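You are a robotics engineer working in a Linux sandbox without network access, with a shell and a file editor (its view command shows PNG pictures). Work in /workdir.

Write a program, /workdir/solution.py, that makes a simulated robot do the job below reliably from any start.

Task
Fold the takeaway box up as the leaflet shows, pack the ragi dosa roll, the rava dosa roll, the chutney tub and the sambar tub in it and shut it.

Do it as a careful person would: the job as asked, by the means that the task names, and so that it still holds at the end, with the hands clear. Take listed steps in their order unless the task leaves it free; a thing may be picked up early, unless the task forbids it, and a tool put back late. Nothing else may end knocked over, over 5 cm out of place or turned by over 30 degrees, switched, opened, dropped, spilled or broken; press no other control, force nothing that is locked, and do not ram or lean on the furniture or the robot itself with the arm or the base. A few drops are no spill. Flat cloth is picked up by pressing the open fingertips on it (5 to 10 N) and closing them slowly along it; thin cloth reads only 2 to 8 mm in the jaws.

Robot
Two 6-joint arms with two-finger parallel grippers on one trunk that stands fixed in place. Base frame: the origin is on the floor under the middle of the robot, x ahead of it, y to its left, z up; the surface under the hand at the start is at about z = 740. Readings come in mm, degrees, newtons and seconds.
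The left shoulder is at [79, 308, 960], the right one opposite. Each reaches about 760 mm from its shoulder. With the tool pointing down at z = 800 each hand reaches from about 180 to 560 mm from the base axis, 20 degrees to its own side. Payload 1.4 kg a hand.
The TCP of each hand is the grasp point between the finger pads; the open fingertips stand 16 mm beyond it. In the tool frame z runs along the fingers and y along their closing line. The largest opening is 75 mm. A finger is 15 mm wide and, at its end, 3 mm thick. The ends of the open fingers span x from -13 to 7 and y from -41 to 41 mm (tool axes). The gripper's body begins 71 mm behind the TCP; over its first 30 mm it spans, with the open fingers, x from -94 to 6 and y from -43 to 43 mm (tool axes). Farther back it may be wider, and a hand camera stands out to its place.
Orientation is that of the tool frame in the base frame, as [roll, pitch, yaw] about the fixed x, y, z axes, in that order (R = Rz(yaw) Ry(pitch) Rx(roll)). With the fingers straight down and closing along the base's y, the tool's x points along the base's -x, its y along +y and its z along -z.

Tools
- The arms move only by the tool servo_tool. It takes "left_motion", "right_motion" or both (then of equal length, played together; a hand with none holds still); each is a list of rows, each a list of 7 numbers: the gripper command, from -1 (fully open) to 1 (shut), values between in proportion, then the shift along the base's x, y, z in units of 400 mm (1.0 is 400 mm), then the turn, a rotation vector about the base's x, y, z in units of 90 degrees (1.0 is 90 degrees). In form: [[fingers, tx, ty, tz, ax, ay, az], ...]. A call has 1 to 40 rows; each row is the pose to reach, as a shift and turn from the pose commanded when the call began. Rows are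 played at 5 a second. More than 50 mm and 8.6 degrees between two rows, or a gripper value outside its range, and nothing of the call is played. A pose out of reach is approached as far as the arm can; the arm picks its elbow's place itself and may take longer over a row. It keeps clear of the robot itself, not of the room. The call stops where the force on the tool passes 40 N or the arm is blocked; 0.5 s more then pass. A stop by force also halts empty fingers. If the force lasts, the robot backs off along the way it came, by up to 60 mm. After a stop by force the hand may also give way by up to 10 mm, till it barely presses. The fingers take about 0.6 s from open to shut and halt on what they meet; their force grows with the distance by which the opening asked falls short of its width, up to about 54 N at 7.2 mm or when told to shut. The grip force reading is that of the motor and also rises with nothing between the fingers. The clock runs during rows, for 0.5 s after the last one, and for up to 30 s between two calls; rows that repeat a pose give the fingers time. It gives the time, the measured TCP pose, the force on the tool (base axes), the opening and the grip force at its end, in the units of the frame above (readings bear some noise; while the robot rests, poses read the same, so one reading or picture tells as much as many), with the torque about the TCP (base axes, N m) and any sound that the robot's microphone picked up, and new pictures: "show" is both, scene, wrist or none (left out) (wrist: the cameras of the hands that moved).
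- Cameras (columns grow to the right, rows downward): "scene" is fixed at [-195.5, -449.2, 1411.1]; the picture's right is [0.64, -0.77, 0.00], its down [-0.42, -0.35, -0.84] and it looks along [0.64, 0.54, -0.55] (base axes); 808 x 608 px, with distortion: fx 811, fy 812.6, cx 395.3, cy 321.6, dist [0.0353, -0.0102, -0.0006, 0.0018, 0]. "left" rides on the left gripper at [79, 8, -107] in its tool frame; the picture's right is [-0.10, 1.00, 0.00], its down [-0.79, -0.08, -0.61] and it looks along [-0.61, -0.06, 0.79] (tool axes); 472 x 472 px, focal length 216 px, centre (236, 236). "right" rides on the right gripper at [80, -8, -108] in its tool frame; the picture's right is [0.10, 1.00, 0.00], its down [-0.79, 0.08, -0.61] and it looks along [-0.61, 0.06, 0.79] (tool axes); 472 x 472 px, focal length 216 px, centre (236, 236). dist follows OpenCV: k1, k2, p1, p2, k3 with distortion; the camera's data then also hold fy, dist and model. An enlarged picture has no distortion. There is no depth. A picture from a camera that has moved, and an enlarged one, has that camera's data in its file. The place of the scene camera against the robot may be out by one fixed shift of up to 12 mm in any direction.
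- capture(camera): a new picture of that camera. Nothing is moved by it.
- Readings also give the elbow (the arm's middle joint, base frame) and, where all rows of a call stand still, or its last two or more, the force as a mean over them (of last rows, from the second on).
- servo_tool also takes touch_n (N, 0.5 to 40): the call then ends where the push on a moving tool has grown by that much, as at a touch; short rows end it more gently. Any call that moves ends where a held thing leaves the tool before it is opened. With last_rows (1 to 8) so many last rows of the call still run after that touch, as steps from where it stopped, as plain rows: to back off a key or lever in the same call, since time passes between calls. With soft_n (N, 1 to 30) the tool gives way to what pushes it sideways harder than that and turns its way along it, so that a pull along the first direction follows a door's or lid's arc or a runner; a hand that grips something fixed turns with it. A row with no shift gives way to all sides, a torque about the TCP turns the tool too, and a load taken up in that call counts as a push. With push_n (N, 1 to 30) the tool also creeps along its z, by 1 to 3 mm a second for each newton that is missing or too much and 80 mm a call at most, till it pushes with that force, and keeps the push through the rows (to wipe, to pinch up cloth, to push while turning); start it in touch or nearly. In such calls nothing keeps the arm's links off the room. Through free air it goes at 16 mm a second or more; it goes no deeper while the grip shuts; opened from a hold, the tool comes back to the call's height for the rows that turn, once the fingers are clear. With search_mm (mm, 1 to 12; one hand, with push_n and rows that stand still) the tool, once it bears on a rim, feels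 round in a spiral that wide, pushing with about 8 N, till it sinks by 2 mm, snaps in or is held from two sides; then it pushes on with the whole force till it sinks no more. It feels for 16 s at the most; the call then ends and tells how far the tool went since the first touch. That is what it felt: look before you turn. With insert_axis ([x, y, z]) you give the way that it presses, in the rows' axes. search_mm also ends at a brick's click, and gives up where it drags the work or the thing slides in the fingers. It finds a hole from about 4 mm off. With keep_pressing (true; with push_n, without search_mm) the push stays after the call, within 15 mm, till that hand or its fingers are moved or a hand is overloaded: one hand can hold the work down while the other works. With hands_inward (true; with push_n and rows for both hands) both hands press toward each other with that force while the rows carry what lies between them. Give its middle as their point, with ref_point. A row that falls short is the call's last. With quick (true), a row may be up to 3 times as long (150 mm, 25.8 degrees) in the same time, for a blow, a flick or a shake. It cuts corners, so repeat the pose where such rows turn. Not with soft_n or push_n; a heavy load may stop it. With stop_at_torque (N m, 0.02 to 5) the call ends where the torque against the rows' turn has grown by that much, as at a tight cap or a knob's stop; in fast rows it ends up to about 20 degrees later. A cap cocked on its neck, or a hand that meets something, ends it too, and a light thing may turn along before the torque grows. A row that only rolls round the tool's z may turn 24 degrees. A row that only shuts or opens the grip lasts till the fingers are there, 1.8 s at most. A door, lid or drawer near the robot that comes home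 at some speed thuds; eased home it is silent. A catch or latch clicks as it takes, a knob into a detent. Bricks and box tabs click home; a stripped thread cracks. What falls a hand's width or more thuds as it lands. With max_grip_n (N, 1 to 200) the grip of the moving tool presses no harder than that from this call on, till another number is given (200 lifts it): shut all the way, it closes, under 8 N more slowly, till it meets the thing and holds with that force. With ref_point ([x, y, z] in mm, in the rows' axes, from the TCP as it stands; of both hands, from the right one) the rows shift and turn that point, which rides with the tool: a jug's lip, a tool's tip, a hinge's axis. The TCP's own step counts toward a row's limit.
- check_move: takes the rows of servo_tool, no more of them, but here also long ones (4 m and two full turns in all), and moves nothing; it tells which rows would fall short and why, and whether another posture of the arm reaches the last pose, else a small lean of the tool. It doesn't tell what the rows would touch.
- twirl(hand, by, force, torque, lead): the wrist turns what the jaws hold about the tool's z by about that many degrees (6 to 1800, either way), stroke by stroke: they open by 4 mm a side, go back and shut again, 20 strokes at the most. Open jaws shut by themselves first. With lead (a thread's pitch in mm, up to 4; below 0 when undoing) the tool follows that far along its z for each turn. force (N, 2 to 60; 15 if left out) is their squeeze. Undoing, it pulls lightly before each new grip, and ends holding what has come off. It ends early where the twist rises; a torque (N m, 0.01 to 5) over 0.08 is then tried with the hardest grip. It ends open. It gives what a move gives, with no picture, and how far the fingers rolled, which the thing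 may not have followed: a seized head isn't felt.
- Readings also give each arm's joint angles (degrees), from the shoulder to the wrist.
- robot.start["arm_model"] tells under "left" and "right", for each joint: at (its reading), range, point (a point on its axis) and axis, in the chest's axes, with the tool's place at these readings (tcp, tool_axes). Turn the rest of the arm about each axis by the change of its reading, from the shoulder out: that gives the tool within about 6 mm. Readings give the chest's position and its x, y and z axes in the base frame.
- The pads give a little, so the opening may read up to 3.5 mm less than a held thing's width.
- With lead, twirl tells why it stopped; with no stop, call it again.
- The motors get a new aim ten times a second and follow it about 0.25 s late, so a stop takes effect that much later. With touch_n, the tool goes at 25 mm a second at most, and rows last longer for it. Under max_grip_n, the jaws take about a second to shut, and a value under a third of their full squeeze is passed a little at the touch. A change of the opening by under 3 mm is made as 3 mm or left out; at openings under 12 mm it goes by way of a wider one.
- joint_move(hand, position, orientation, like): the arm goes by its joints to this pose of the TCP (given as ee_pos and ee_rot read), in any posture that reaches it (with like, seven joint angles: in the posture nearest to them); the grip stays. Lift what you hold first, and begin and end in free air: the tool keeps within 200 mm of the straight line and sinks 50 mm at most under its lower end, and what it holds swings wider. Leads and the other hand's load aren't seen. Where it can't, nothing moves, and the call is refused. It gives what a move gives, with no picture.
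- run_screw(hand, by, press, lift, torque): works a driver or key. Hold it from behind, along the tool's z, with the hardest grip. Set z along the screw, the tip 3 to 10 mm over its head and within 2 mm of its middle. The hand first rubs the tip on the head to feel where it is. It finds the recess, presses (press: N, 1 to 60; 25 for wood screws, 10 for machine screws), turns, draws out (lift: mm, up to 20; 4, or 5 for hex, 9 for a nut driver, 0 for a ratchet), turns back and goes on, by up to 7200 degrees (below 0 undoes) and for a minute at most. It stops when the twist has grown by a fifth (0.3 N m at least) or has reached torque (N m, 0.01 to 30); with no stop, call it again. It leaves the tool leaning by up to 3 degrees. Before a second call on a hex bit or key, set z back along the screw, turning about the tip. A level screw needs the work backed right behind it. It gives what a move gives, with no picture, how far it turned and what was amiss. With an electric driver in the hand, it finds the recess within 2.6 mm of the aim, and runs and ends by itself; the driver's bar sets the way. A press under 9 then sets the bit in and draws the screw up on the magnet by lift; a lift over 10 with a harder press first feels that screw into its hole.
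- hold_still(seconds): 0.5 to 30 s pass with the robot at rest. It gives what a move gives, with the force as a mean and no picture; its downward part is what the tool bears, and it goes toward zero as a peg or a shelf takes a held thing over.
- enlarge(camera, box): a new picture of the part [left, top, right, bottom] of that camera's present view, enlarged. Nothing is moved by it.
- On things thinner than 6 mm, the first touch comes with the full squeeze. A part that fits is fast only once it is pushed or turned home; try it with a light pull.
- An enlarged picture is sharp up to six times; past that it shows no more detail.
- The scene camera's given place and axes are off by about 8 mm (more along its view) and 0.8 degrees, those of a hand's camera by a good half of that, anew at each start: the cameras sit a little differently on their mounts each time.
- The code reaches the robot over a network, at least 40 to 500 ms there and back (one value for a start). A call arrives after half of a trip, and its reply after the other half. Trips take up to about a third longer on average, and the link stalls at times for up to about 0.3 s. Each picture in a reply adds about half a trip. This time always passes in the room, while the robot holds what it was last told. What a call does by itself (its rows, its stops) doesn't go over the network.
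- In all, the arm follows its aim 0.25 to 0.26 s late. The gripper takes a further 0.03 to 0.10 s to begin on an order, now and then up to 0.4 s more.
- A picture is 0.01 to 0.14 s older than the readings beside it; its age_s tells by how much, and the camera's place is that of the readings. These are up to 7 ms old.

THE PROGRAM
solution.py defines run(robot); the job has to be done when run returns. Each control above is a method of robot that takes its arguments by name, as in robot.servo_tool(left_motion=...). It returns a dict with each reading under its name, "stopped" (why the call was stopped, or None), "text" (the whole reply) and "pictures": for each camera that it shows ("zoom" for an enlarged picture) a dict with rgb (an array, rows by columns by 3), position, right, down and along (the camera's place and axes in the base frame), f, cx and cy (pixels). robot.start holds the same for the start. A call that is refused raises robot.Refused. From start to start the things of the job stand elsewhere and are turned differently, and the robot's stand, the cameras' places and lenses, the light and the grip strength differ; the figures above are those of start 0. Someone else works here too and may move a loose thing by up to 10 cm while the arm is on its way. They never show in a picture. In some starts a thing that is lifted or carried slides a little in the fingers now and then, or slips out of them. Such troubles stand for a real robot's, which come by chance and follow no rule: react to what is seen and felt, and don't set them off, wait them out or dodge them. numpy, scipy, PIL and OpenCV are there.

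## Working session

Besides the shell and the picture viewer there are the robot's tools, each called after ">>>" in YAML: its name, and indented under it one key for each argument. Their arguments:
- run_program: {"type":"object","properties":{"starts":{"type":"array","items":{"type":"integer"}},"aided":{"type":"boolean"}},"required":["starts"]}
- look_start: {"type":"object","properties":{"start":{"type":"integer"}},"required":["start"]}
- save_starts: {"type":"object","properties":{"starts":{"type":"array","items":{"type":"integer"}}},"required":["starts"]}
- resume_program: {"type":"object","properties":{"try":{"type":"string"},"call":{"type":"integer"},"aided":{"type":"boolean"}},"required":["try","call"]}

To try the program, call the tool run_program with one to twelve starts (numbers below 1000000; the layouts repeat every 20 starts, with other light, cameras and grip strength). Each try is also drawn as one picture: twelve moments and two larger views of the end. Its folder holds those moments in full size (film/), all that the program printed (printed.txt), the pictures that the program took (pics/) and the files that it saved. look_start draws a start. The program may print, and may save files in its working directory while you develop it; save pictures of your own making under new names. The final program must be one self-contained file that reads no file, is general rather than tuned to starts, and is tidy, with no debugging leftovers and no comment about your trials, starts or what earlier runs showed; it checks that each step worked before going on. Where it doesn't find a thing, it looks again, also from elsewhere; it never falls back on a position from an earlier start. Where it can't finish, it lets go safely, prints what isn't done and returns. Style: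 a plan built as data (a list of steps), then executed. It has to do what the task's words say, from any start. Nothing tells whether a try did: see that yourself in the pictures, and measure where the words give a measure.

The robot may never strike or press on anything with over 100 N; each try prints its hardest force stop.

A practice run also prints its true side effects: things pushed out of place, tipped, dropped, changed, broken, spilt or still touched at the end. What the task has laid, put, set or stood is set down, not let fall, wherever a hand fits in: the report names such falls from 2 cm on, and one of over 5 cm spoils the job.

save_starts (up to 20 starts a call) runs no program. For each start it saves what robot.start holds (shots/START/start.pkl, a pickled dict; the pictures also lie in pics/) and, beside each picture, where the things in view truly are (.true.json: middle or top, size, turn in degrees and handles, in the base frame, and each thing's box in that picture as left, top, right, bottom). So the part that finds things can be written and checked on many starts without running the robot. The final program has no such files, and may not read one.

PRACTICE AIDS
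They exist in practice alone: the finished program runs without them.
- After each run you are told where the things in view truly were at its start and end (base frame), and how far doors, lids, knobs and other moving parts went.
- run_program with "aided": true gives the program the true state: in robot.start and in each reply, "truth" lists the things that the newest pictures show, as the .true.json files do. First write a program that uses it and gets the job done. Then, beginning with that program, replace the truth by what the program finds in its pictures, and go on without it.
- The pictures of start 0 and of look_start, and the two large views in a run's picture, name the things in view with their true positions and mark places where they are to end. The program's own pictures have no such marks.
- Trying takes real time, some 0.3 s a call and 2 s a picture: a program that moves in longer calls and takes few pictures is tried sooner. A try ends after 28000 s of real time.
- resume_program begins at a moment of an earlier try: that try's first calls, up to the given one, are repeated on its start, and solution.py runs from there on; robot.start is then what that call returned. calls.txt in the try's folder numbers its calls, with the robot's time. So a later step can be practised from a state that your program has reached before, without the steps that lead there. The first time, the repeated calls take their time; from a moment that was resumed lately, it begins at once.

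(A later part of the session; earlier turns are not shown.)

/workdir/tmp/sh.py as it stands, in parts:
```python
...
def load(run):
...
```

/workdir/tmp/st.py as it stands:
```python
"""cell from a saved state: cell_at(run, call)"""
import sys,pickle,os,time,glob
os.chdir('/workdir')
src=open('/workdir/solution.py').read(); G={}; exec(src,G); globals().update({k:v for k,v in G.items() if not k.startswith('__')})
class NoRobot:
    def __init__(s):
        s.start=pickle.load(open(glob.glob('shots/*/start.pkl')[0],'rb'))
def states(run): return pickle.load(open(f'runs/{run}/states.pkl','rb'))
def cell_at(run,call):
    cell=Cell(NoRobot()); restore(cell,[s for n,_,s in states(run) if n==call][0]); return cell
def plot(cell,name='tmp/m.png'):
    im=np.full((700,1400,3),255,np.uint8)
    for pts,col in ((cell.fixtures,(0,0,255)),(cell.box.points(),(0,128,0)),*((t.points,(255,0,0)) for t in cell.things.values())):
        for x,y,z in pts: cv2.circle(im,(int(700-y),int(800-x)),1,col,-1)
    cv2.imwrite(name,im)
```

```bash
cd /workdir; cat runs/086_start115/printed.txt | tail -20; grep -nE "pack|held|  at |down|lower|shut|in |off|home|free" runs/086_start115/detail.txt | cut -c1-260 | tail -60; cat tmp/lg3.py; cat tmp/lg2.py; cat s/z_dev.py
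```

```text
161s rs 90 (89) | 261s ls 91 (89) | 335s lbe 87 (86) | 393s lfe 87 (89) | 442s rbe 31 (32) | 493s rbe 90 (90) | 542s rfe 18 (18) | 594s rfe 91 (90) | 718s fw 87 (90) | 794s bw 41 (43) | 874s rlw 77 (77) | 944s llw 79 (78) | 998s lf 66 (65) | 1039s rdr -2 | 1086s rdr -2 | 1129s ct -1 | 1173s st -3 | 1233s l 93 (58) | 1292s l 90 (92) | The box is folded, packed and shut.
273:[528 t=998] pack ragi dosa roll right 26 [-0.  -0.3 -1. ] [-0.  -0.5 10.2]
276:[536 t=1011]   held 27.0 4.2
278:[541 t=1019]   at 27.2 5.0 [ 0.  -0.3 -0.2]
286:[550 t=1039] pack rava dosa roll right 19 [-0.  -0.3 -1. ] [-0.1 -0.5 10.2]
289:[560 t=1054]   held 23.6 2.3
291:[566 t=1066]   at 23.6 1.9 [ 0.4 -0.3 -1.4]
299:[575 t=1086] pack chutney tub left 41 [ 0.  0. -1.] [0. 0. 7.]
302:[582 t=1099]   held 54.5 11.1
304:[587 t=1107]   at 54.5 11.8 [ 0.3  0.  -1. ]
312:[596 t=1129] pack sambar tub left 16 [ 0.4  0.1 -0.9] [1.4 0.3 7. ]
315:[603 t=1141]   held 54.7 6.1
317:[609 t=1153]   at 54.7 5.9 [ 0.6 -1.6 -5.2]
326:[626 t=1191] lower 20 right [ 20 -10 -10] ('left', 63, 0.35, [[0.49, 0.66, 0.57], [-0.76, -0.0, 0.65], [0.43, -0.75, 0.5]]) ('right', 52, 0.35, [[-0.49, 0.66, 0.57], [-0.76, -0.0, -0.65], [-0.43, -0.75, 0.5]])
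330:[635 t=1205] down bw=66 lbe=88 llw=114 ls=90 l=35 lf=65 rbe=89 rlw=107 rs=90 wt=91 [364.0, -7.0, 741.0] [364.9  -6.  268.7] [-7.5 -2.1] [-4.7  1.5]
331:[636 t=1206] down bw=76 lbe=89 llw=114 ls=90 l=42 lf=65 rbe=89 rlw=110 rs=90 wt=91 [364.0, -6.0, 741.0] [364.9  -6.  268.7] [-7.7 -1.2] [-7.7  0.6]
332:[637 t=1208] down bw=84 lbe=89 llw=114 ls=90 l=43 lf=65 rbe=89 rlw=110 rs=90 wt=91 [364.0, -6.0, 741.0] [361.4  -6.  268.7] [-8.5 -1.5] [-8.9 -0.5]
333:[638 t=1209] down lbe=90 lfe=90 llw=116 ls=90 l=47 lf=65 rfe=90 rlw=110 rs=90 wt=91 [363.0, -6.0, 741.0] [357.9  -5.9 268.7] [-9.5 -0.4] [-8.9  0. ]
334:[639 t=1211] down iw=88 lfe=90 llw=116 ls=90 l=54 lf=65 rfe=90 rlw=111 rs=90 wt=91 [362.0, -5.0, 741.0] [354.4  -5.8 268.7] [-9.4  0.8] [-10.1   0.9]
335:[640 t=1212] down iw=88 lfe=90 llw=117 ls=90 l=62 lf=65 rfe=90 rlw=111 rs=90 wt=91 [360.0, -5.0, 741.0] [350.9  -5.7 268.7] [-9.3  0.8] [-10.9   1.8]
339:[649 t=1233] shut 14 right [ 30.  332.8   0. ] 52 [[0.89, -0.23, 0.39], [0.0, 0.86, 0.51], [-0.45, -0.45, 0.77]] [-0.0, -0.26, -0.97]
343:[660 t=1257] in bw=86 fw=90 iw=88 lbe=89 l=73 lf=117 rbe=90 rfe=90 rlw=88 wt=91 [361.0, -4.0, 741.0] [-4.6  8.8]
344:[661 t=1258] in bw=86 fw=90 iw=88 lbe=89 l=75 lf=118 rbe=90 rfe=90 rlw=88 wt=91 [361.0, -4.0, 741.0] [-6.6  9.7]
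345:[662 t=1259] in bw=86 fw=90 iw=88 lbe=89 l=78 lf=122 rbe=90 rfe=90 rlw=88 wt=91 [361.0, -4.0, 741.0] [-9.3  6.1]
346:[663 t=1260] in bw=86 fw=90 iw=88 lbe=89 l=80 lf=123 rbe=90 rfe=90 rlw=88 wt=91 [361.0, -4.0, 741.0] [-9.8  5.1]
347:[664 t=1261] in bw=86 fw=90 iw=88 lbe=89 l=81 lf=123 rbe=89 rfe=90 rlw=88 wt=91 [361.0, -4.0, 741.0] [-10.2   2.4]
348:[666 t=1266] off bw=90 fw=90 iw=88 lbe=90 l=80 lf=96 rbe=90 rfe=90 rlw=88 wt=91 [361.0, -4.0, 741.0]
349:[667 t=1269] home bw=90 fw=90 iw=88 l=92 lf=89 rbe=90 rfe=90 rlw=88 rs=90 wt=91 [361.0, -4.0, 741.0] [-4.8 -3.1 -3.6]
350:[670 t=1277] free bw=90 lbe=90 llw=88 ls=90 l=92 rbe=90 rlw=88 rs=90 wt=91 [361.0, -4.0, 741.0]
exec(open('/workdir/tmp/st.py').read())
run=sys.argv[1]; spans=np.array(sys.argv[2:],float).reshape(-1,2)
L=pickle.load(open(f'runs/{run}/log.pkl','rb'))
S=states(run)
for h in HANDS: ZEROS[h][:]=S[-1][2]['zeros'][h]
A=Arms.__new__(Arms); A.bias={h:np.zeros(3) for h in HANDS}; A.command={}
for rows,r in L:
    A.reading=r
    for h in rows: A.command[h]=inverse(h,*rows[h][-1][:2])[0]
    if not any(a<=r['t']<=b for a,b in spans): continue
    o=f"{r['t']:.0f}"
    for h in rows:
        p,R=A.pose(h); o+=f" {h[0]} cmd{rows[h][-1][0].round().astype(int)} at{p.round().astype(int)} f{A.force(h,p).round().astype(int)} w{r[h+'_width']:.0f} g{r[h+'_finger_force']:.1f}"
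        if len(rows)==1: o+=f" z{R[:,2]} y{R[:,1]}"
    for t in r.get('truth',[]):
        if 'roll' in t['name'] or 'tub' in t['name'] or t['name']=='takeaway box':
            o+=f" {t['name'][:3]}{np.round(t['centre']).astype(int)}"+(f"/{t['tilt']}" if t['tilt'] else '')
    print(o.replace('  ',' ').replace('[ ','['),(r['stopped'] or '')[:50],r.get('heard','') or '')
import sys
exec(open('/workdir/tmp/st.py').read())
run=sys.argv[1]; L=pickle.load(open(f'runs/{run}/log.pkl','rb'))
a,b=float(sys.argv[2]),float(sys.argv[3]); names=sys.argv[4:]
S=states(run)
for h in HANDS: ZEROS[h][:]=S[-1][2]['zeros'][h]
A=Arms.__new__(Arms); A.bias={h:np.zeros(3) for h in HANDS}; A.command={}
for rows,r in L:
    A.reading=r
    for h in rows: A.command[h]=inverse(h,*rows[h][-1][:2])[0]
    if not a<=r['t']<=b: continue
    o=f"{r['t']:.0f}"
    for h in rows:
        p,R=A.pose(h); o+=f" {h[0]}[{len(rows[h])}] cmd{rows[h][-1][0].round().astype(int)} at{p.round().astype(int)} f{A.force(h,p).round().astype(int)} w{r[h+'_width']:.0f}"
    T={t['name'].replace('takeaway box ',''):t for t in r.get('truth',[])}
    if 'takeaway box' in T: t=T['takeaway box']; o+=f" B{t['centre'][0]:.0f},{t['centre'][1]:.0f},{t['yaw']:.0f},{t['tilt']}"
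    for n,t in T.items():
        ab=''.join(w[0] for w in n.split())
        if ab in names and 'now' in t: o+=f" {ab}{t['now']:.0f}"
    print(o,(r['stopped'] or '')[:50],r.get('heard','') or '')
# development aids (not part of the final program)
import pickle
np.set_printoptions(precision=1, suppress=True, linewidth=200)
TRUTH, FRESH, SHOTS, LOG, DETAIL, CELLS = {}, set(), [], [], [], []
AB = lambda n: "".join(w[0] for w in n.split())


def absorb(reply):
    if "truth" in reply:
        FRESH.clear()
    for t in reply.get("truth", []):
        n = t["name"].replace("takeaway box ", ""); TRUTH[n] = t; FRESH.add(n)


def note(*words, quiet=False, same_line=False):
    f = lambda w: f"{w:.0f}" if isinstance(w, float) and abs(w) > 1 else {AB(k): round(v) for k, v in w.items()} if isinstance(w, dict) else w
    line = " ".join(str(f(w)) for w in words)
    DETAIL.append(f"[{len(LOG) + len(SHOTS)} t={CELLS[-1].arms.reading['t']:.0f}] " + line)
    if not quiet:
        print(line, end=" | " if same_line else "\n")


def true_angles():
    return " ".join(f"{AB(n)}={t['now']:.0f}" for n, t in sorted(TRUTH.items()) if n in FRESH and "now" in t and abs(t["now"]) > 1.6)


def note_box(tag, cell, views, box=None):
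    box, b = box or cell.box, TRUTH.get("takeaway box")
    miss = np.r_[box.origin[:2] - b["centre"][:2], wrap(box.yaw - b["yaw"])] if b else ""
    parts = [f"{AB(n)}={a:.0f}" + (f"({TRUTH[n]['now']:.0f})" if n in FRESH and abs(TRUTH[n]["now"] - a) > 3 else "")
             for n, a in box.angles.items() if n != "base" and (abs(a) > 3 or n in FRESH and abs(TRUTH[n]["now"]) > 3)]
    note(tag, box.place.round(), miss, [round(float(fits(box, v)), 2) for v in views], *([views[0].error] if tag == "confirm" else []), *parts, quiet=True)
    SHOTS[-1]["fit"] = (box.place, box.angles)


def trace(lane, finger):
    note("   lane %.0f,%.0f F%.0f,%.0f" % (*lane.where(finger), *lane.felt(finger)), true_angles(), quiet=True)


_play, _picture, _init = Arms.play, Cell.picture, Cell.__init__
def _logged(self, rows, *a):
    reading = self.reading
    try:
        return _play(self, rows, *a)
    finally:
        absorb(self.reading)
        LOG.append((rows, {k: v for k, v in self.reading.items() if k not in ("pictures", "text")}))
def _shot(cell, hand):
    out = _picture(cell, hand)
    SHOTS.append(dict(n=len(LOG) + len(SHOTS), args=({k: v for k, v in out[0].items() if k != "rgb"}, *out[1:]), lens=dict(cell.cameras), known=dict(TRUTH), fresh=set(FRESH), zeros={h: z.copy() for h, z in ZEROS.items()},
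                      box=cell.box and (cell.box.place, cell.box.angles), packed=dict(cell.packed)))
    return out
class Spy:
    def __init__(self, robot): self.robot = robot
    def __getattr__(self, name): return getattr(self.robot, name)
    def capture(self, **k):
        reply = self.robot.capture(**k); absorb(reply); return reply
def _made(cell, robot):
    _init(cell, Spy(robot)); CELLS.append(cell); absorb(robot.start)
Arms.play, Cell.picture, Cell.__init__ = _logged, _shot, _made


def state(cell):
    return dict(box=cell.box and (cell.box.place, cell.box.angles), things={n: (*t.foot[:2], t.yaw, t.foot[2]) for n, t in cell.things.items()}, packed=dict(cell.packed),
                fixtures=cell.fixtures, table_edge=cell.table_edge, mirrored=cell.mirrored, cameras=dict(cell.cameras), zeros={h: z.copy() for h, z in ZEROS.items()})
def restore(cell, s):
    cell.box = Box(*s["box"][0], TABLE, s["box"][1]); cell.things = {n: Thing(n, *t) for n, t in s["things"].items()}
    cell.packed, cell.fixtures, cell.table_edge, cell.cameras = dict(s["packed"]), s["fixtures"], s["table_edge"], s["cameras"]
    cell.mirrored = s["mirrored"]
    for h in HANDS: ZEROS[h][:] = s["zeros"][h]
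STATES = []
def note_state(cell, tag):
    STATES.append((len(LOG) + len(SHOTS), tag, state(cell)))


_run = run
def run(robot):
    try:
        _run(robot)
    finally:
        pickle.dump(LOG, open("log.pkl", "wb")); pickle.dump(SHOTS, open("shots.pkl", "wb")); pickle.dump(STATES, open("states.pkl", "wb"))
        open("detail.txt", "w").write("\n".join(DETAIL) + "\n")
```

```bash
cd /workdir; for r in runs/08[456]_start*; do echo "$r: $(grep -E "held|  at " $r/detail.txt | head -4 | sed 's/\[.*//' | tr '\n' '|')"; done
```

```text
runs/084_start62: ||||
runs/084_start71: ||||
runs/084_start72: ||||
runs/084_start79: ||||
runs/084_start82: ||||
runs/084_start83: ||||
runs/084_start87: 
runs/084_start88: ||||
runs/084_start89: ||||
runs/084_start90: ||||
runs/084_start93: ||||
runs/084_start96: ||||
runs/085_start100: ||||
runs/085_start101: ||||
runs/085_start104: ||||
runs/085_start105: ||||
runs/085_start106: ||||
runs/085_start107: ||||
runs/085_start110: ||||
runs/085_start112: 
runs/085_start114: ||||
runs/085_start115: ||||
runs/085_start117: ||||
runs/085_start118: 
runs/086_start100: ||||
runs/086_start104: ||||
runs/086_start112: ||||
runs/086_start115: ||||
runs/086_start118: ||||
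runs/086_start122: ||||
runs/086_start123: ||||
runs/086_start127: ||||
runs/086_start129: ||||
runs/086_start133: ||||
runs/086_start137: ||||
runs/086_start139: 
```

```bash
cd /workdir; for r in runs/08[456]_start*; do echo "$r: $(grep -E "held|  at " $r/detail.txt | head -5 | sed 's/^\[[^]]*\]//; s/\[.*//' | tr '\n' '|')"; done; python3 tmp/lg3.py 086_start115 1000 1075 | cut -c1-260
```

```text
runs/084_start62:    held 27.9 3.0|   at 23.9 7.0 |   held 25.3 4.3|   at 25.2 4.4 |   held 28.0 3.2|
runs/084_start71:    held 28.3 2.2|   at 26.6 4.9 |   held 27.6 4.2|   at 27.6 2.9 |   held 55.3 8.1|
runs/084_start72:    held 27.8 3.8|   at 27.8 3.7 |   held 27.5 4.2|   at 27.5 3.9 |
runs/084_start79:    held 27.9 3.3|   at 27.9 3.1 |   held 27.9 3.5|   at 27.9 3.7 |   held 55.4 8.9|
runs/084_start82:    held 28.1 3.6|   at 28.1 3.2 |   held 28.1 2.4|   at 28.1 3.6 |   held 55.4 9.5|
runs/084_start83:    held 27.7 3.4|   at 27.7 3.4 |   held 27.7 3.3|   at 27.7 3.3 |   held 54.3 12.4|
runs/084_start87: 
runs/084_start88:    held 27.2 5.0|   at 27.2 4.5 |   held 26.9 4.1|   at 27.2 4.6 |   held 54.3 11.0|
runs/084_start89:    held 26.9 4.8|   at 26.9 5.0 |   held 26.9 4.3|   at 26.9 4.5 |   held 54.6 10.6|
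runs/084_start90:    held 26.8 4.1|   at 27.0 4.3 |   held 28.1 3.4|   at 28.1 3.2 |   held 28.1 3.3|
runs/084_start93:    held 26.8 4.0|   at 26.8 4.9 |   held 28.0 3.1|   at 28.0 3.3 |   held 55.2 6.1|
runs/084_start96:    held 27.6 3.1|   at 27.6 3.1 |   held 26.9 5.0|   at 26.9 5.2 |   held 54.7 10.8|
runs/085_start100:    held 27.8 3.2|   at 27.8 3.2 |   held 27.8 3.7|   at 27.8 2.6 |   held 54.7 6.5|
runs/085_start101:    held 27.9 3.2|   at 27.9 3.0 |   held 27.9 3.7|   at 28.1 3.3 |   held 55.3 8.9|
runs/085_start104:    held 26.0 0.4|   held 26.6 0.4|   held 26.6 0.1|   held 26.9 0.1|   held 26.6 0.0|
runs/085_start105:    held 28.0 2.7|   at 28.0 3.0 |   held 28.0 3.4|   at 28.0 2.9 |   held 54.6 11.8|
runs/085_start106:    held 27.6 3.7|   at 27.6 3.2 |   held 26.9 4.6|   at 26.9 4.8 |   held 54.6 10.6|
runs/085_start107:    held 27.6 3.2|   at 27.6 2.9 |   held 27.6 3.5|   at 27.6 3.5 |   held 54.4 11.6|
runs/085_start110:    held 28.0 3.8|   at 28.0 3.5 |   held 27.2 4.1|   at 27.2 4.8 |   held 28.0 3.3|
runs/085_start112: 
runs/085_start114:    held 27.2 3.5|   at 27.2 3.9 |   held 28.0 3.3|   at 28.0 3.0 |   held 54.9 7.7|
runs/085_start115:    held 27.7 3.5|   at 27.7 3.0 |   held 27.6 3.9|   at 27.6 3.6 |   held 54.7 6.7|
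runs/085_start117:    held 28.0 3.2|   held 25.8 3.5|   at 25.8 3.5 |   held 25.6 6.6|   at 25.6 7.2 |
runs/085_start118: 
runs/086_start100:    held 26.9 3.8|   at 26.9 3.2 |   held 27.8 3.8|   at 27.8 3.4 |   held 54.7 6.7|
runs/086_start104:    held 26.9 4.9|   at 26.9 4.8 |   held 27.7 3.5|   at 27.7 3.6 |   held 54.6 11.2|
runs/086_start112:    held 27.4 3.9|   at 27.4 3.7 |   held 27.6 3.8|   at 27.6 4.3 |   held 55.0 7.8|
runs/086_start115:    held 27.0 4.2|   at 27.2 5.0 |   held 23.6 2.3|   at 23.6 1.9 |   held 54.5 11.1|
runs/086_start118:    held 26.7 4.2|   at 26.7 5.1 |   held 27.6 3.7|   at 27.6 3.2 |   held 55.2 6.9|
runs/086_start122:    held 27.9 2.8|   at 27.9 2.6 |   held 27.9 3.0|   at 27.9 3.1 |   held 55.3 7.7|
runs/086_start123:    held 27.9 3.0|   at 27.9 3.0 |   held 27.9 2.9|   at 27.9 3.4 |   held 55.0 8.2|
runs/086_start127:    held 27.7 2.5|   at 27.7 2.8 |   held 27.7 3.1|   at 27.7 3.0 |   held 27.4 3.6|
runs/086_start129:    held 27.6 4.0|   at 27.6 3.8 |   held 26.8 4.6|   at 26.8 5.3 |   held 54.6 10.8|
runs/086_start133:    held 27.7 2.5|   at 27.7 3.2 |   held 27.0 5.0|   at 27.0 4.6 |   held 54.7 5.8|
runs/086_start137:    held 27.8 3.5|   at 27.8 2.9 |   held 26.7 5.7|   at 26.7 4.8 |   held 55.1 8.0|
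runs/086_start139: 
1002 r cmd[466 -509 813] at[468 -511 816] f[0 0 -2] w50 g0.1 z[-0. -0.3 -1. ] y[0.7 0.7 -0.2] tak[363  1 741] rag[453 -520 756] rav[500 -482 756] chu[418 357 754] sam[637 362 754]  
1004 r cmd[462 -518 794] at[462 -519 797] f[0 0 -3] w50 g0.0 z[-0. -0.3 -1. ] y[0.7 0.7 -0.2] tak[363  1 741] rag[453 -520 756] rav[500 -482 756] chu[418 357 754] sam[637 362 754]  
1006 r cmd[462 -521 754] at[459 -524 756] f[0 0 -2] w50 g0.1 z[-0. -0.3 -1. ] y[0.7 0.6 -0.2] tak[363  1 741] rag[453 -520 756] rav[500 -482 756] chu[418 357 754] sam[637 362 754]  
1008 r cmd[462 -521 754] at[459 -524 756] f[0 0 -2] w34 g0.1 z[-0. -0.3 -1. ] y[0.7 0.6 -0.2] tak[363  1 741] rag[451 -522 756] rav[500 -482 756] chu[418 357 754] sam[637 362 754]  
1011 r cmd[462 -521 754] at[460 -522 756] f[0 0 -2] w27 g4.2 z[-0. -0.3 -1. ] y[0.7 0.6 -0.2] tak[363  1 741] rag[451 -522 757]/1 rav[500 -482 756] chu[418 357 754] sam[637 362 754]  
1011 r cmd[462 -521 754] at[460 -522 756] f[0 0 -2] w27 g4.2 z[-0. -0.3 -1. ] y[0.7 0.6 -0.2] tak[363  1 741] rag[451 -522 757]/1 rav[500 -482 756] chu[418 357 754] sam[637 362 754]  
1012 r cmd[462 -521 794] at[462 -521 792] f[0 0 2] w27 g3.8 z[-0. -0.3 -1. ] y[0.7 0.6 -0.2] tak[363  1 741] rag[452 -521 792]/1 rav[500 -482 756] chu[418 357 754] sam[637 362 754]  
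1016 r cmd[378 -47 824] at[379 -48 823] f[0 0 1] w27 g4.3 z[0.2 -0.2 -1. ] y[-0.1 1. -0.2] tak[363  1 741] rag[369 -52 823]/1 rav[500 -482 756] chu[418 357 754] sam[637 362 754]  
1018 r cmd[379 -49 766] at[380 -48 769] f[0 -1 -3] w27 g4.8 z[0.2 -0.2 -1. ] y[-0.2 1. -0.2] tak[363  1 741] rag[371 -53 767]/1 rav[500 -482 756] chu[418 357 754] sam[637 362 754]  
1019 r cmd[379 -49 754] at[380 -48 757] f[0 0 -3] w27 g5.0 z[0.2 -0.2 -1. ] y[-0.2 1. -0.2] tak[363  1 741] rag[372 -53 755]/1 rav[500 -482 756] chu[418 357 754] sam[637 362 754]  
1021 r cmd[379 -49 754] at[380 -48 756] f[0 0 -2] w36 g0.0 z[0.2 -0.2 -1. ] y[-0.2 1. -0.2] tak[363  1 741] rag[372 -53 755] rav[500 -482 756] chu[418 357 754] sam[637 362 754]  
1023 r cmd[379 -49 824] at[381 -48 823] f[0 0 1] w36 g0.1 z[0.2 -0.2 -1. ] y[-0.2 1. -0.2] tak[363  1 741] rag[372 -53 755] rav[500 -482 756] chu[418 357 754] sam[637 362 754]  
1025 r cmd[290 -400 900] at[290 -404 902] f[0 1 -3] w36 g0.1 z[0. -0. -1.] y[0. 1. -0.] tak[363  1 741] rag[372 -53 755] rav[500 -482 756] chu[418 357 754] sam[637 362 754]  
1029 l cmd[378  38 1029] at[378  41 1030] f[0 -1 -2] w75 g0.1 z[0.2 -0.3 -0.9] y[1. 0. 0.2] tak[363  1 741] rag[372 -53 755] rav[500 -482 756] chu[418 357 754] sam[637 362 754]  
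1033 l cmd[290 400 900] at[292 397 898] f[0 1 3] w75 g0.0 z[-0. -0. -1.] y[-0. 1. -0.] tak[363  1 741] rag[372 -53 755] rav[500 -482 756] chu[418 357 754] sam[637 362 754]  
1036 r cmd[390 -144 1033] at[388 -140 1034] f[0 -3 1] w75 g0.1 z[0.1 0.6 -0.8] y[0.8 0.4 0.5] tak[363  1 741] rag[372 -53 755] rav[500 -482 756] chu[418 357 754] sam[637 362 754]  
1039 r cmd[290 -400 900] at[291 -398 901] f[0 -1 -2] w75 g0.0 z[-0. 0. -1.] y[0. 1. 0.] tak[363  1 741] rag[372 -53 755] rav[500 -482 756] chu[418 357 754] sam[637 362 754]  
1043 r cmd[513 -469 813] at[510 -470 812] f[0 1 1] w50 g0.0 z[-0. -0.3 -1. ] y[0.8 0.6 -0.2] tak[363  1 741] rag[372 -53 755] rav[500 -482 756] chu[418 357 754] sam[637 362 754]  
1045 r cmd[509 -477 794] at[508 -478 794] f[0 0 0] w50 g0.0 z[-0. -0.3 -1. ] y[0.8 0.6 -0.2] tak[363  1 741] rag[372 -53 755] rav[500 -482 756] chu[418 357 754] sam[637 362 754]  
1047 r cmd[508 -482 754] at[510 -484 755] f[0 0 0] w50 g0.1 z[-0. -0.3 -1. ] y[0.8 0.6 -0.2] tak[363  1 741] rag[372 -53 755] rav[500 -482 756] chu[418 357 754] sam[637 362 754]  
1048 r cmd[508 -482 754] at[511 -483 755] f[0 0 0] w34 g0.1 z[-0. -0.3 -1. ] y[0.8 0.6 -0.2] tak[363  1 741] rag[372 -53 755] rav[500 -481 756] chu[418 357 754] sam[637 362 754]  
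1051 r cmd[508 -482 754] at[507 -482 753] f[0 0 1] w27 g0.2 z[-0. -0.3 -1. ] y[0.8 0.6 -0.2] tak[363  1 741] rag[372 -53 755] rav[501 -481 756]/3 chu[418 357 754] sam[637 362 754]  
1051 r cmd[508 -482 754] at[507 -482 753] f[0 0 1] w27 g0.2 z[-0. -0.3 -1. ] y[0.8 0.6 -0.2] tak[363  1 741] rag[372 -53 755] rav[501 -481 756]/3 chu[418 357 754] sam[637 362 754]  
1054 r cmd[508 -482 754] at[508 -483 754] f[0 0 0] w24 g2.3 z[-0. -0.3 -1. ] y[0.8 0.6 -0.2] tak[363  1 741] rag[372 -53 755] rav[501 -482 758]/3 chu[418 357 754] sam[637 362 754]  
1054 r cmd[508 -482 754] at[508 -483 754] f[0 0 0] w24 g2.3 z[-0. -0.3 -1. ] y[0.8 0.6 -0.2] tak[363  1 741] rag[372 -53 755] rav[501 -482 758]/3 chu[418 357 754] sam[637 362 754]  
1056 r cmd[508 -482 794] at[507 -481 792] f[0 0 2] w24 g1.4 z[-0. -0.3 -1. ] y[0.8 0.6 -0.2] tak[363  1 741] rag[372 -53 755] rav[500 -482 796]/3 chu[418 357 754] sam[637 362 754]  
1062 r cmd[412 -22 919] at[412 -22 918] f[0 0 0] w24 g1.5 z[0.3 -0. -1. ] y[-0.1 1. -0. ] tak[363  1 741] rag[372 -53 755] rav[404 -26 921]/7 chu[418 357 754] sam[637 362 754]  
1063 r cmd[371 -3 824] at[371 -2 823] f[0 0 1] w24 g1.9 z[0.2 -0.2 -1. ] y[-0.2 1. -0.2] tak[363  1 741] rag[372 -53 755] rav[364 -6 825]/4 chu[418 357 754] sam[637 362 754]  
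1065 r cmd[372 -4 766] at[372 -1 770] f[1 -1 -5] w24 g1.3 z[0.2 -0.2 -1. ] y[-0.2 1. -0.2] tak[363  1 741] rag[372 -53 755] rav[365 -6 771]/4 chu[418 357 754] sam[637 362 754]  
1066 r cmd[372 -4 754] at[371 -2 758] f[1 0 -4] w24 g1.9 z[0.2 -0.2 -1. ] y[-0.2 1. -0.2] tak[363  1 741] rag[372 -53 755] rav[365 -8 759]/4 chu[418 357 754] sam[637 362 754]  
1068 r cmd[372 -4 754] at[371 -2 758] f[1 -1 -4] w36 g0.2 z[0.2 -0.2 -1. ] y[-0.2 1. -0.2] tak[363  1 741] rag[372 -53 755] rav[365 -8 755]/3 chu[418 357 754] sam[637 362 754]  
1070 r cmd[372 -4 824] at[369 -5 825] f[1 0 -1] w36 g0.2 z[0.2 -0.2 -1. ] y[-0.2 1. -0.2] tak[363  1 741] rag[372 -53 755] rav[365 -8 755]/3 chu[418 357 754] sam[637 362 754]  
1073 r cmd[290 -400 900] at[294 -398 902] f[-1 -1 -5] w36 g0.0 z[0. -0. -1.] y[0. 1. -0.] tak[363  1 741] rag[372 -53 755] rav[365 -8 755]/3 chu[418 357 754] sam[637 362 754]  
```

```bash
cd /workdir; ls runs/086_start115; ls runs/086_start115/film | head -20; grep -rl "broken" runs/*/*.txt runs/*/*.json 2>/dev/null | head; cat s/c_arms.py
```

```text
calls.txt
detail.txt
film
film.png
log.pkl
pics
printed.txt
shots.pkl
solution.py
states.pkl
00_0s.png
01_42s.png
02_96s.png
03_136s.png
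04_200s.png
05_319s.png
06_447s.png
07_684s.png
08_806s.png
09_944s.png
10_1163s.png
11_1292s.png

# ------------------------------------------------------------------ motion

ROW_MM, ROW_DEGREES, ROWS_A_CALL = 44.0, 7.5, 22
PARKED = {hand: (np.array([290.0, 400 * s, 900]), aim(-UP, heading(180))) for hand, s in zip(HANDS, (1, -1))}


class Trouble(Exception):
    """A step did not go as planned."""


def angle_between(R0, R1):
    return np.degrees(np.arccos(np.clip((np.sum(R0 * R1, axis=(-1, -2)) - 1) / 2, -1, 1)))


class Arms:
    """Moves the hands and tells where they are and what they feel."""

    def __init__(self, robot):
        self.robot, self.reading = robot, robot.start
        self.command = {hand: self.joints(hand) for hand in HANDS}
        self.bias = {hand: np.zeros(3) for hand in HANDS}  # what a hand's camera last saw of its place's error
        self.jaws = {hand: self.width(hand) for hand in HANDS}
        self.clicks = 0

    def joints(self, hand):
        R = Rotation.from_euler("xyz", self.reading[hand + "_ee_rot"], degrees=True).as_matrix()
        return inverse(hand, self.reading[hand + "_ee_pos"] + R @ TIP, R, true=False)[0]

    def sent(self, hand):
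        tip, R = forward(hand, self.command[hand])[:2]
        return tip + self.bias[hand], R

    def width(self, hand):
        return float(np.clip(self.reading[hand + "_width"], 0, OPEN))

    def grip(self, hand):
        return self.reading[hand + "_finger_force"]

    def pose(self, hand):
        q = self.joints(hand)
        tip, R = forward(hand, q - FLEX * (self.command[hand] - q))[:2]
        return tip + self.bias[hand], R

    def force(self, hand, at):
        """The force with which a hand pushes at a point, from how far its joints lag."""
        q, weight = self.joints(hand), np.array([1, 1, 1, 5, 5, 5])
        torque = (self.command[hand] - q) * STIFFNESS
        return np.linalg.lstsq(levers(hand, q, at) * weight[:, None], torque * weight, rcond=None)[0]

    def balls(self, hand):
        return body(hand, *self.sent(hand), self.jaws[hand])[0]

    def move(self, paths, step=ROW_MM, rest=0, carrying=False, **options):
        """Play each hand's list of (tip, axes, opening) together; what is left out stays as it is."""
        rows = {hand: [] for hand in paths}
        last = {hand: (*self.sent(hand), self.jaws[hand]) for hand in paths}
        for i in range(max(map(len, paths.values()))):
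            goals = {hand: tuple(old if new is None else new for old, new in
                                 itertools.zip_longest(last[hand], path[min(i, len(path) - 1)]))
                     for hand, path in paths.items()}
            count = int(max(max(norm(goals[hand][0] - last[hand][0]) / step,
                                angle_between(goals[hand][1], last[hand][1]) / ROW_DEGREES) for hand in paths)) + 1
            for hand, (tip, R, width) in goals.items():
                tip0, R0, _ = last[hand]
                swing = Rotation.from_matrix(R @ R0.T).as_rotvec()
                rows[hand] += [(tip0 + (tip - tip0) * k, Rotation.from_rotvec(swing * k).as_matrix() @ R0, width)
                               for k in np.arange(1, count + 1) / count]
            last = goals
        rows = {hand: way + way[-1:] * rest for hand, way in rows.items()}
        for first in range(0, len(next(iter(rows.values()))), ROWS_A_CALL):
            self.play({hand: way[first:first + ROWS_A_CALL] for hand, way in rows.items()}, step, carrying, options)

    def play(self, rows, step, carrying, options):
        motions, postures = {}, {}
        for hand, way in rows.items():
            tips, R, widths = map(np.array, zip(*way))
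            q = np.vstack([self.command[hand], inverse(hand, tips - self.bias[hand], R)[0]])
            tips, R = forward(hand, q, true=False)[:2]
            shifts, turns = tips - tips[0] - (R - R[0]) @ TIP, Rotation.from_matrix(R @ R[0].T).as_rotvec()
            motions[hand + "_motion"] = np.c_[1 - 2 * widths / OPEN, shifts[1:] / 400, turns[1:] / (np.pi / 2)].tolist()
            postures[hand] = q
        try:
            self.reading = self.robot.servo_tool(**motions, **options)
        except self.robot.Refused as refusal:
            raise Trouble(f"a move was refused: {refusal}")
        self.clicks += str(self.reading.get("heard")).count("click")
        stopped = self.reading["stopped"]
        short = re.findall(r"(left|right) hand out of reach\D*(\d+)", self.reading["text"])
        for hand, row in short:
            BARRED[hand].append(postures[hand][int(row)])
        for hand, way in rows.items():
            self.command[hand] = self.joints(hand) if stopped or hand in dict(short) else postures[hand][-1]
            self.jaws[hand] = way[-1][2]
        if stopped and "left the tool" in stopped and not carrying:
            row = int(re.search(r"row (\d+)", stopped).group(1))
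            self.move({hand: way[min(row, len(way)) - 1:] for hand, way in rows.items()}, step, 0, carrying, **options)
        elif stopped or short:
            raise Trouble(stopped or f"the {short[0][0]} hand fell short")

    def go(self, hand, *path, **options):
        self.move({hand: path}, **options)

    def travel(self, hand, tip, R, width, tree, level, load=None):
        """Go through free air, round whatever is in the way; load: points on a held thing, in the tool's axes."""
        carrying = load is not None
        if not carrying:
            self.command[hand] = self.joints(hand)
        self.bias[hand] = np.zeros(3)
        wide = max(width, self.width(hand))
        other = self.balls(OTHER[hand])

        def room(q):
            tips, axes = forward(hand, q)[:2]
            balls, margin = body(hand, tips, axes, wide)
            free = np.minimum(clearance(balls, tree), (balls[..., 2] - RADII).min(axis=-1) - level)
            if carrying:
                held = tips[:, None] + load @ np.swapaxes(axes, 1, 2)
                free = np.minimum(free, np.minimum(tree.query(held)[0] - 4, held[..., 2] - level).min(axis=-1))
            return np.stack([margin * 4, arm_gap(balls, other) * 2, free], axis=-1)

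        def line(stops, count):
            return np.concatenate([np.linspace(a, b, count) for a, b in zip(stops, stops[1:])])

        start, goal = self.command[hand], inverse(hand, tip, R)[0]
        needed = np.minimum(room(np.array([start, goal])).min(axis=0) - 2, 15)
        random = np.random.default_rng(0)
        routes = [[start, goal]]
        for spread_ in (0.1, 0.2, 0.35, 0.6):
            for shares in [(0.5,), (0.25,), (0.75,), (0.2, 0.8)] * 15:
                detour = random.normal(0, spread_, 6) + spread_ * np.array([0, -0.7, -0.4, 0, 0, 0])
                routes.append([start, *(start + (goal - start) * k + detour for k in shares), goal])
        route = next((r for r in routes if (room(line(r, 25)) >= needed).all()), None)
        if route is None:
            raise Trouble(f"the {hand} hand has no free way")
        tips, axes = forward(hand, line(route, 150))[:2]
        rows = np.cumsum(np.maximum(norm(np.diff(tips, axis=0)) / ROW_MM,
                                    angle_between(axes[1:], axes[:-1]) / ROW_DEGREES)) * 1.15
        picks = np.searchsorted(rows, np.arange(1, rows[-1]))
        self.go(hand, *((tips[i], axes[i], width) for i in picks), (tip, R, width), carrying=carrying)
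```

```bash
cd /workdir; python3 - <<'E'
import pickle,numpy as np
L=pickle.load(open('runs/086_start115/log.pkl','rb'))
for rows,r in L:
    if 1000<r['t']<1075:
        for t in r.get('truth',[]):
            if 'rava' in t['name'] and 1046<r['t']<1056: print(round(r['t'],1),r['right_width'],r['right_finger_force'],t)
E
python3 tmp/lg3.py 085_start104 900 1300 | grep -nE "w2[0-9]|w34" | head -12 | cut -c1-240
```

```text
1046.7 50.0 0.1 {'name': 'rava dosa roll', 'centre': [500.0, -482.0, 756.0], 'size': [32.0, 140.0, 25.0], 'yaw': 38.0, 'tilt': 0, 'foot_top_z': [744.0, 769.0]}
1048.2 34.0 0.1 {'name': 'rava dosa roll', 'centre': [500.0, -481.0, 756.0], 'size': [32.0, 140.0, 25.0], 'yaw': 38.0, 'tilt': 0, 'foot_top_z': [744.0, 769.0]}
1051.3 27.4 0.2 {'name': 'rava dosa roll', 'centre': [501.0, -481.0, 756.0], 'size': [32.0, 140.0, 25.0], 'yaw': 38.0, 'tilt': 3, 'foot_top_z': [743.0, 770.0]}
1051.3 27.4 0.2 {'name': 'rava dosa roll', 'centre': [501.0, -481.0, 756.0], 'size': [32.0, 140.0, 25.0], 'yaw': 38.0, 'tilt': 3, 'foot_top_z': [743.0, 770.0]}
1054.3 23.6 2.3 {'name': 'rava dosa roll', 'centre': [501.0, -482.0, 758.0], 'size': [32.0, 140.0, 25.0], 'yaw': 38.0, 'tilt': 3, 'foot_top_z': [745.0, 771.0]}
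1054.3 23.6 2.3 {'name': 'rava dosa roll', 'centre': [501.0, -482.0, 758.0], 'size': [32.0, 140.0, 25.0], 'yaw': 38.0, 'tilt': 3, 'foot_top_z': [745.0, 771.0]}
1055.7 23.6 1.4 {'name': 'rava dosa roll', 'centre': [500.0, -482.0, 796.0], 'size': [32.0, 140.0, 25.0], 'yaw': 38.0, 'tilt': 3, 'foot_top_z': [782.0, 809.0]}
93:1207 r cmd[557 -439 751] at[558 -440 751] f[0 0 1] w34 g0.0 z[0.3 -0.3 -0.9] y[0.7 0.7 -0. ] tak[360  2 741] rag[560 -425 756] rav[516 -462 756] chu[393 341 754] sam[485 417 754]  
94:1211 r cmd[557 -439 751] at[556 -439 750] f[0 0 1] w26 g0.4 z[0.3 -0.3 -0.9] y[0.7 0.7 -0. ] tak[360  2 741] rag[560 -426 757]/1 rav[516 -462 756] chu[393 341 754] sam[485 417 754]  
95:1211 r cmd[557 -439 751] at[556 -439 750] f[0 0 1] w26 g0.4 z[0.3 -0.3 -0.9] y[0.7 0.7 -0. ] tak[360  2 741] rag[560 -426 757]/1 rav[516 -462 756] chu[393 341 754] sam[485 417 754]  
96:1213 r cmd[556 -439 750] at[556 -439 750] f[0 0 0] w26 g0.1 z[0.3 -0.3 -0.9] y[0.7 0.7 -0. ] tak[360  2 741] rag[560 -426 756] rav[516 -462 756] chu[393 341 754] sam[485 417 754]  
97:1215 r cmd[536 -416 818] at[536 -416 816] f[-1 0 2] w26 g0.1 z[0.3 -0.3 -0.9] y[0.7 0.7 -0. ] tak[360  2 741] rag[560 -426 756] rav[516 -462 756] chu[393 341 754] sam[485 417 754]  
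98:1217 r cmd[290 -400 900] at[290 -400 902] f[0 0 -3] w26 g0.1 z[0. -0. -1.] y[0. 1. -0.] tak[360  2 741] rag[560 -426 756] rav[516 -462 756] chu[393 341 754] sam[485 417 754]  
110:1261 r cmd[553 -437 751] at[553 -438 750] f[0 0 0] w34 g0.1 z[0.1 -0.2 -1. ] y[0.7 0.7 -0. ] tak[360  2 741] rag[560 -426 756] rav[516 -462 756] chu[393 341 754] sam[485 417 754]  
111:1264 r cmd[553 -437 751] at[554 -439 752] f[0 0 0] w27 g0.4 z[0.1 -0.2 -1. ] y[0.7 0.7 -0. ] tak[360  2 741] rag[559 -427 757]/1 rav[516 -462 756] chu[393 341 754] sam[485 417 754]  
112:1265 r cmd[554 -439 752] at[555 -442 753] f[0 0 -1] w27 g0.1 z[0.2 -0.2 -1. ] y[0.7 0.7 0. ] tak[360  2 741] rag[559 -427 757]/1 rav[516 -462 756] chu[393 341 754] sam[485 417 754]  
113:1267 r cmd[543 -428 825] at[542 -429 823] f[0 0 2] w27 g0.0 z[0.1 -0.1 -1. ] y[0.7 0.7 -0. ] tak[360  2 741] rag[558 -427 756] rav[516 -462 756] chu[393 341 754] sam[485 417 754]  
114:1270 r cmd[290 -400 900] at[290 -401 901] f[0 0 -2] w27 g0.2 z[0. -0. -1.] y[0. 1. -0.] tak[360  2 741] rag[558 -427 756] rav[516 -462 756] chu[393 341 754] sam[485 417 754]  
```

```bash
cd /workdir; cat tmp/pick.py; sed -n 284,299p runs/086_start115/detail.txt | cut -c1-200; grep -nE "pack|held|spot" runs/085_start104/detail.txt | sed -n 10,40p | cut -c1-200; grep -n "" runs/086_start115/calls.txt | sed -n 552,572p | cut -c1-200
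```

```text
"""pick.py scale RUN:call ... -> sheet of those shots with their fits"""
exec(open('/workdir/tmp/sh.py').read().split("if __name__")[0])
ims=[]
for a in sys.argv[2:]:
    run,n=a.split(':'); S=load(run); s=[s for s in S if s['n']<int(n)][-1]; v=view(S,s)
    fit=next((x['fit'] for x in S if x['n']>=s['n'] and 'fit' in x),None); box=fit and Box(*fit[0],740,fit[1])
    if box: refine(box,[v],(5,4,3),{},drift=0.1)
    ims.append(draw(s,v,box,float(sys.argv[1])))
sheet(ims,min(len(ims),3))
[550 t=1039] 1039s rdr -2
[550 t=1039] arrange rava dosa roll [365.    6.7 278.9] 23 None
[550 t=1039] pack rava dosa roll right 19 [-0.  -0.3 -1. ] [-0.1 -0.5 10.2]
[552 t=1043] spot rava [ 508.9 -478.7   38.5] 0.86
[554 t=1045] spot rava [ 508.2 -482.2   38.5] 0.85
[560 t=1054]   held 23.6 2.3
[564 t=1063] confirm [366.   6. 279.] [2.9 4.6 1.2] [0.72] [-0.2  0.2 -0.  -0.1  0.1 -2.1] fw=88 wt=90 iw=91 bw=42 l=32 lf=67 rs=92 rlw=77 rfe=91 rbe=90 ls=93(90) llw=80 lfe=90 lbe=86
[566 t=1066]   at 23.6 1.9 [ 0.4 -0.3 -1.4]
[575 t=1086] survey [365.   7. 279.] [2.1 5.9 1. ] [0.82, 0.83] fw=88 wt=90 iw=91 bw=42 l=32 lf=68 rs=93(90) rlw=76 rfe=91 rbe=90 ls=93 llw=80 lfe=90 lbe=86
[575 t=1086] spot ragi [374.  -45.9  99. ] 0.65
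[575 t=1086] spot rava [366.8  -1.1  99. ] 0.7
[575 t=1086] spot chut [414.4 361.7   0. ] 0.53
[575 t=1086] spot samb [630.5 375.5   0. ] 0.38
[575 t=1086] 1086s rdr -2
[575 t=1086] arrange chutney tub [365.1   6.9 279. ] 45 None
[575 t=1086] pack chutney tub left 41 [ 0.  0. -1.] [0. 0. 7.]
10:[29 t=55] spot plat [ 534.  -449.4   40. ] 0.89
232:[456 t=928] spot ragi [ 560.  -440.5   41.5] 0.62
233:[456 t=928] spot rava [ 517.7 -481.6   38.5] 0.66
234:[456 t=928] spot chut [400.  334.7   0. ] 0.49
235:[456 t=928] spot samb [494.3 410.6   0. ] 0.69
244:[488 t=1021] spot ragi [ 561.2 -439.2   41.5] 0.73
245:[488 t=1021] spot rava [ 514.9 -478.9   38.5] 0.8
246:[488 t=1021] spot chut [400.  337.6   0. ] 0.73
247:[488 t=1021] spot samb [492.8 410.9   0. ] 0.97
256:[521 t=1119] spot ragi [ 556.4 -432.3   41.5] 0.31
257:[521 t=1119] spot rava [ 515.9 -473.    40. ] 0.65
258:[521 t=1119] spot chut [400.  339.6   0. ] 0.72
259:[521 t=1119] spot samb [493.6 415.5   0. ] 0.86
267:[544 t=1180] spot ragi [ 556.8 -434.7   41.5] 0.27
268:[544 t=1180] spot rava [ 513.1 -477.4   37. ] 0.69
269:[544 t=1180] spot chut [401.5 335.5   0. ] 0.6
270:[544 t=1180] spot samb [492.7 410.8   0. ] 0.93
274:[552 t=1198] pack ragi dosa roll right 23 [ 0.3 -0.3 -0.9] [ 1.  -1.1  7. ]
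275:[554 t=1201] spot ragi [ 555.9 -434.6   41.5] 0.86
276:[556 t=1203] spot ragi [ 555.7 -437.3   41.5] 0.86
277:[560 t=1211]   held 26.0 0.4
279:[575 t=1250] spot ragi [ 558.4 -438.4   44.5] 0.53
280:[575 t=1250] spot rava [ 513.6 -476.1   37. ] 0.74
281:[575 t=1250] spot chut [400.  338.4   0. ] 0.75
282:[575 t=1250] spot samb [493.3 408.    0. ] 0.36
285:[575 t=1250] pack ragi dosa roll right 20 [ 0.1 -0.1 -1. ] [ 0.2 -0.3  7. ]
286:[577 t=1254] spot ragi [ 553.3 -435.8   44.5] 0.65
287:[579 t=1256] spot ragi [ 553.2 -436.8   44.5] 0.65
288:[582 t=1264]   held 26.6 0.4
290:[597 t=1303] spot ragi [ 555.5 -443.5   44.5] 0.55
291:[597 t=1303] spot rava [ 512.3 -480.    37. ] 0.79
552:552 1042.9 s capture
553:553 1044.6 s servo_tool
554:554 1044.7 s capture
555:555 1046.7 s servo_tool
556:556 1048.2 s servo_tool
557:557 1049.7 s servo_tool
558:558 1051.3 s servo_tool
559:559 1052.8 s servo_tool
560:560 1054.3 s servo_tool
561:561 1055.7 s servo_tool
562:562 1061.8 s servo_tool
563:563 1063.1 s servo_tool
564:564 1063.2 s capture
565:565 1064.7 s servo_tool
566:566 1066.2 s servo_tool
567:567 1068.0 s servo_tool
568:568 1069.7 s servo_tool
569:569 1072.7 s servo_tool
570:570 1076.5 s servo_tool
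571:571 1076.6 s capture
572:572 1080.3 s servo_tool
```

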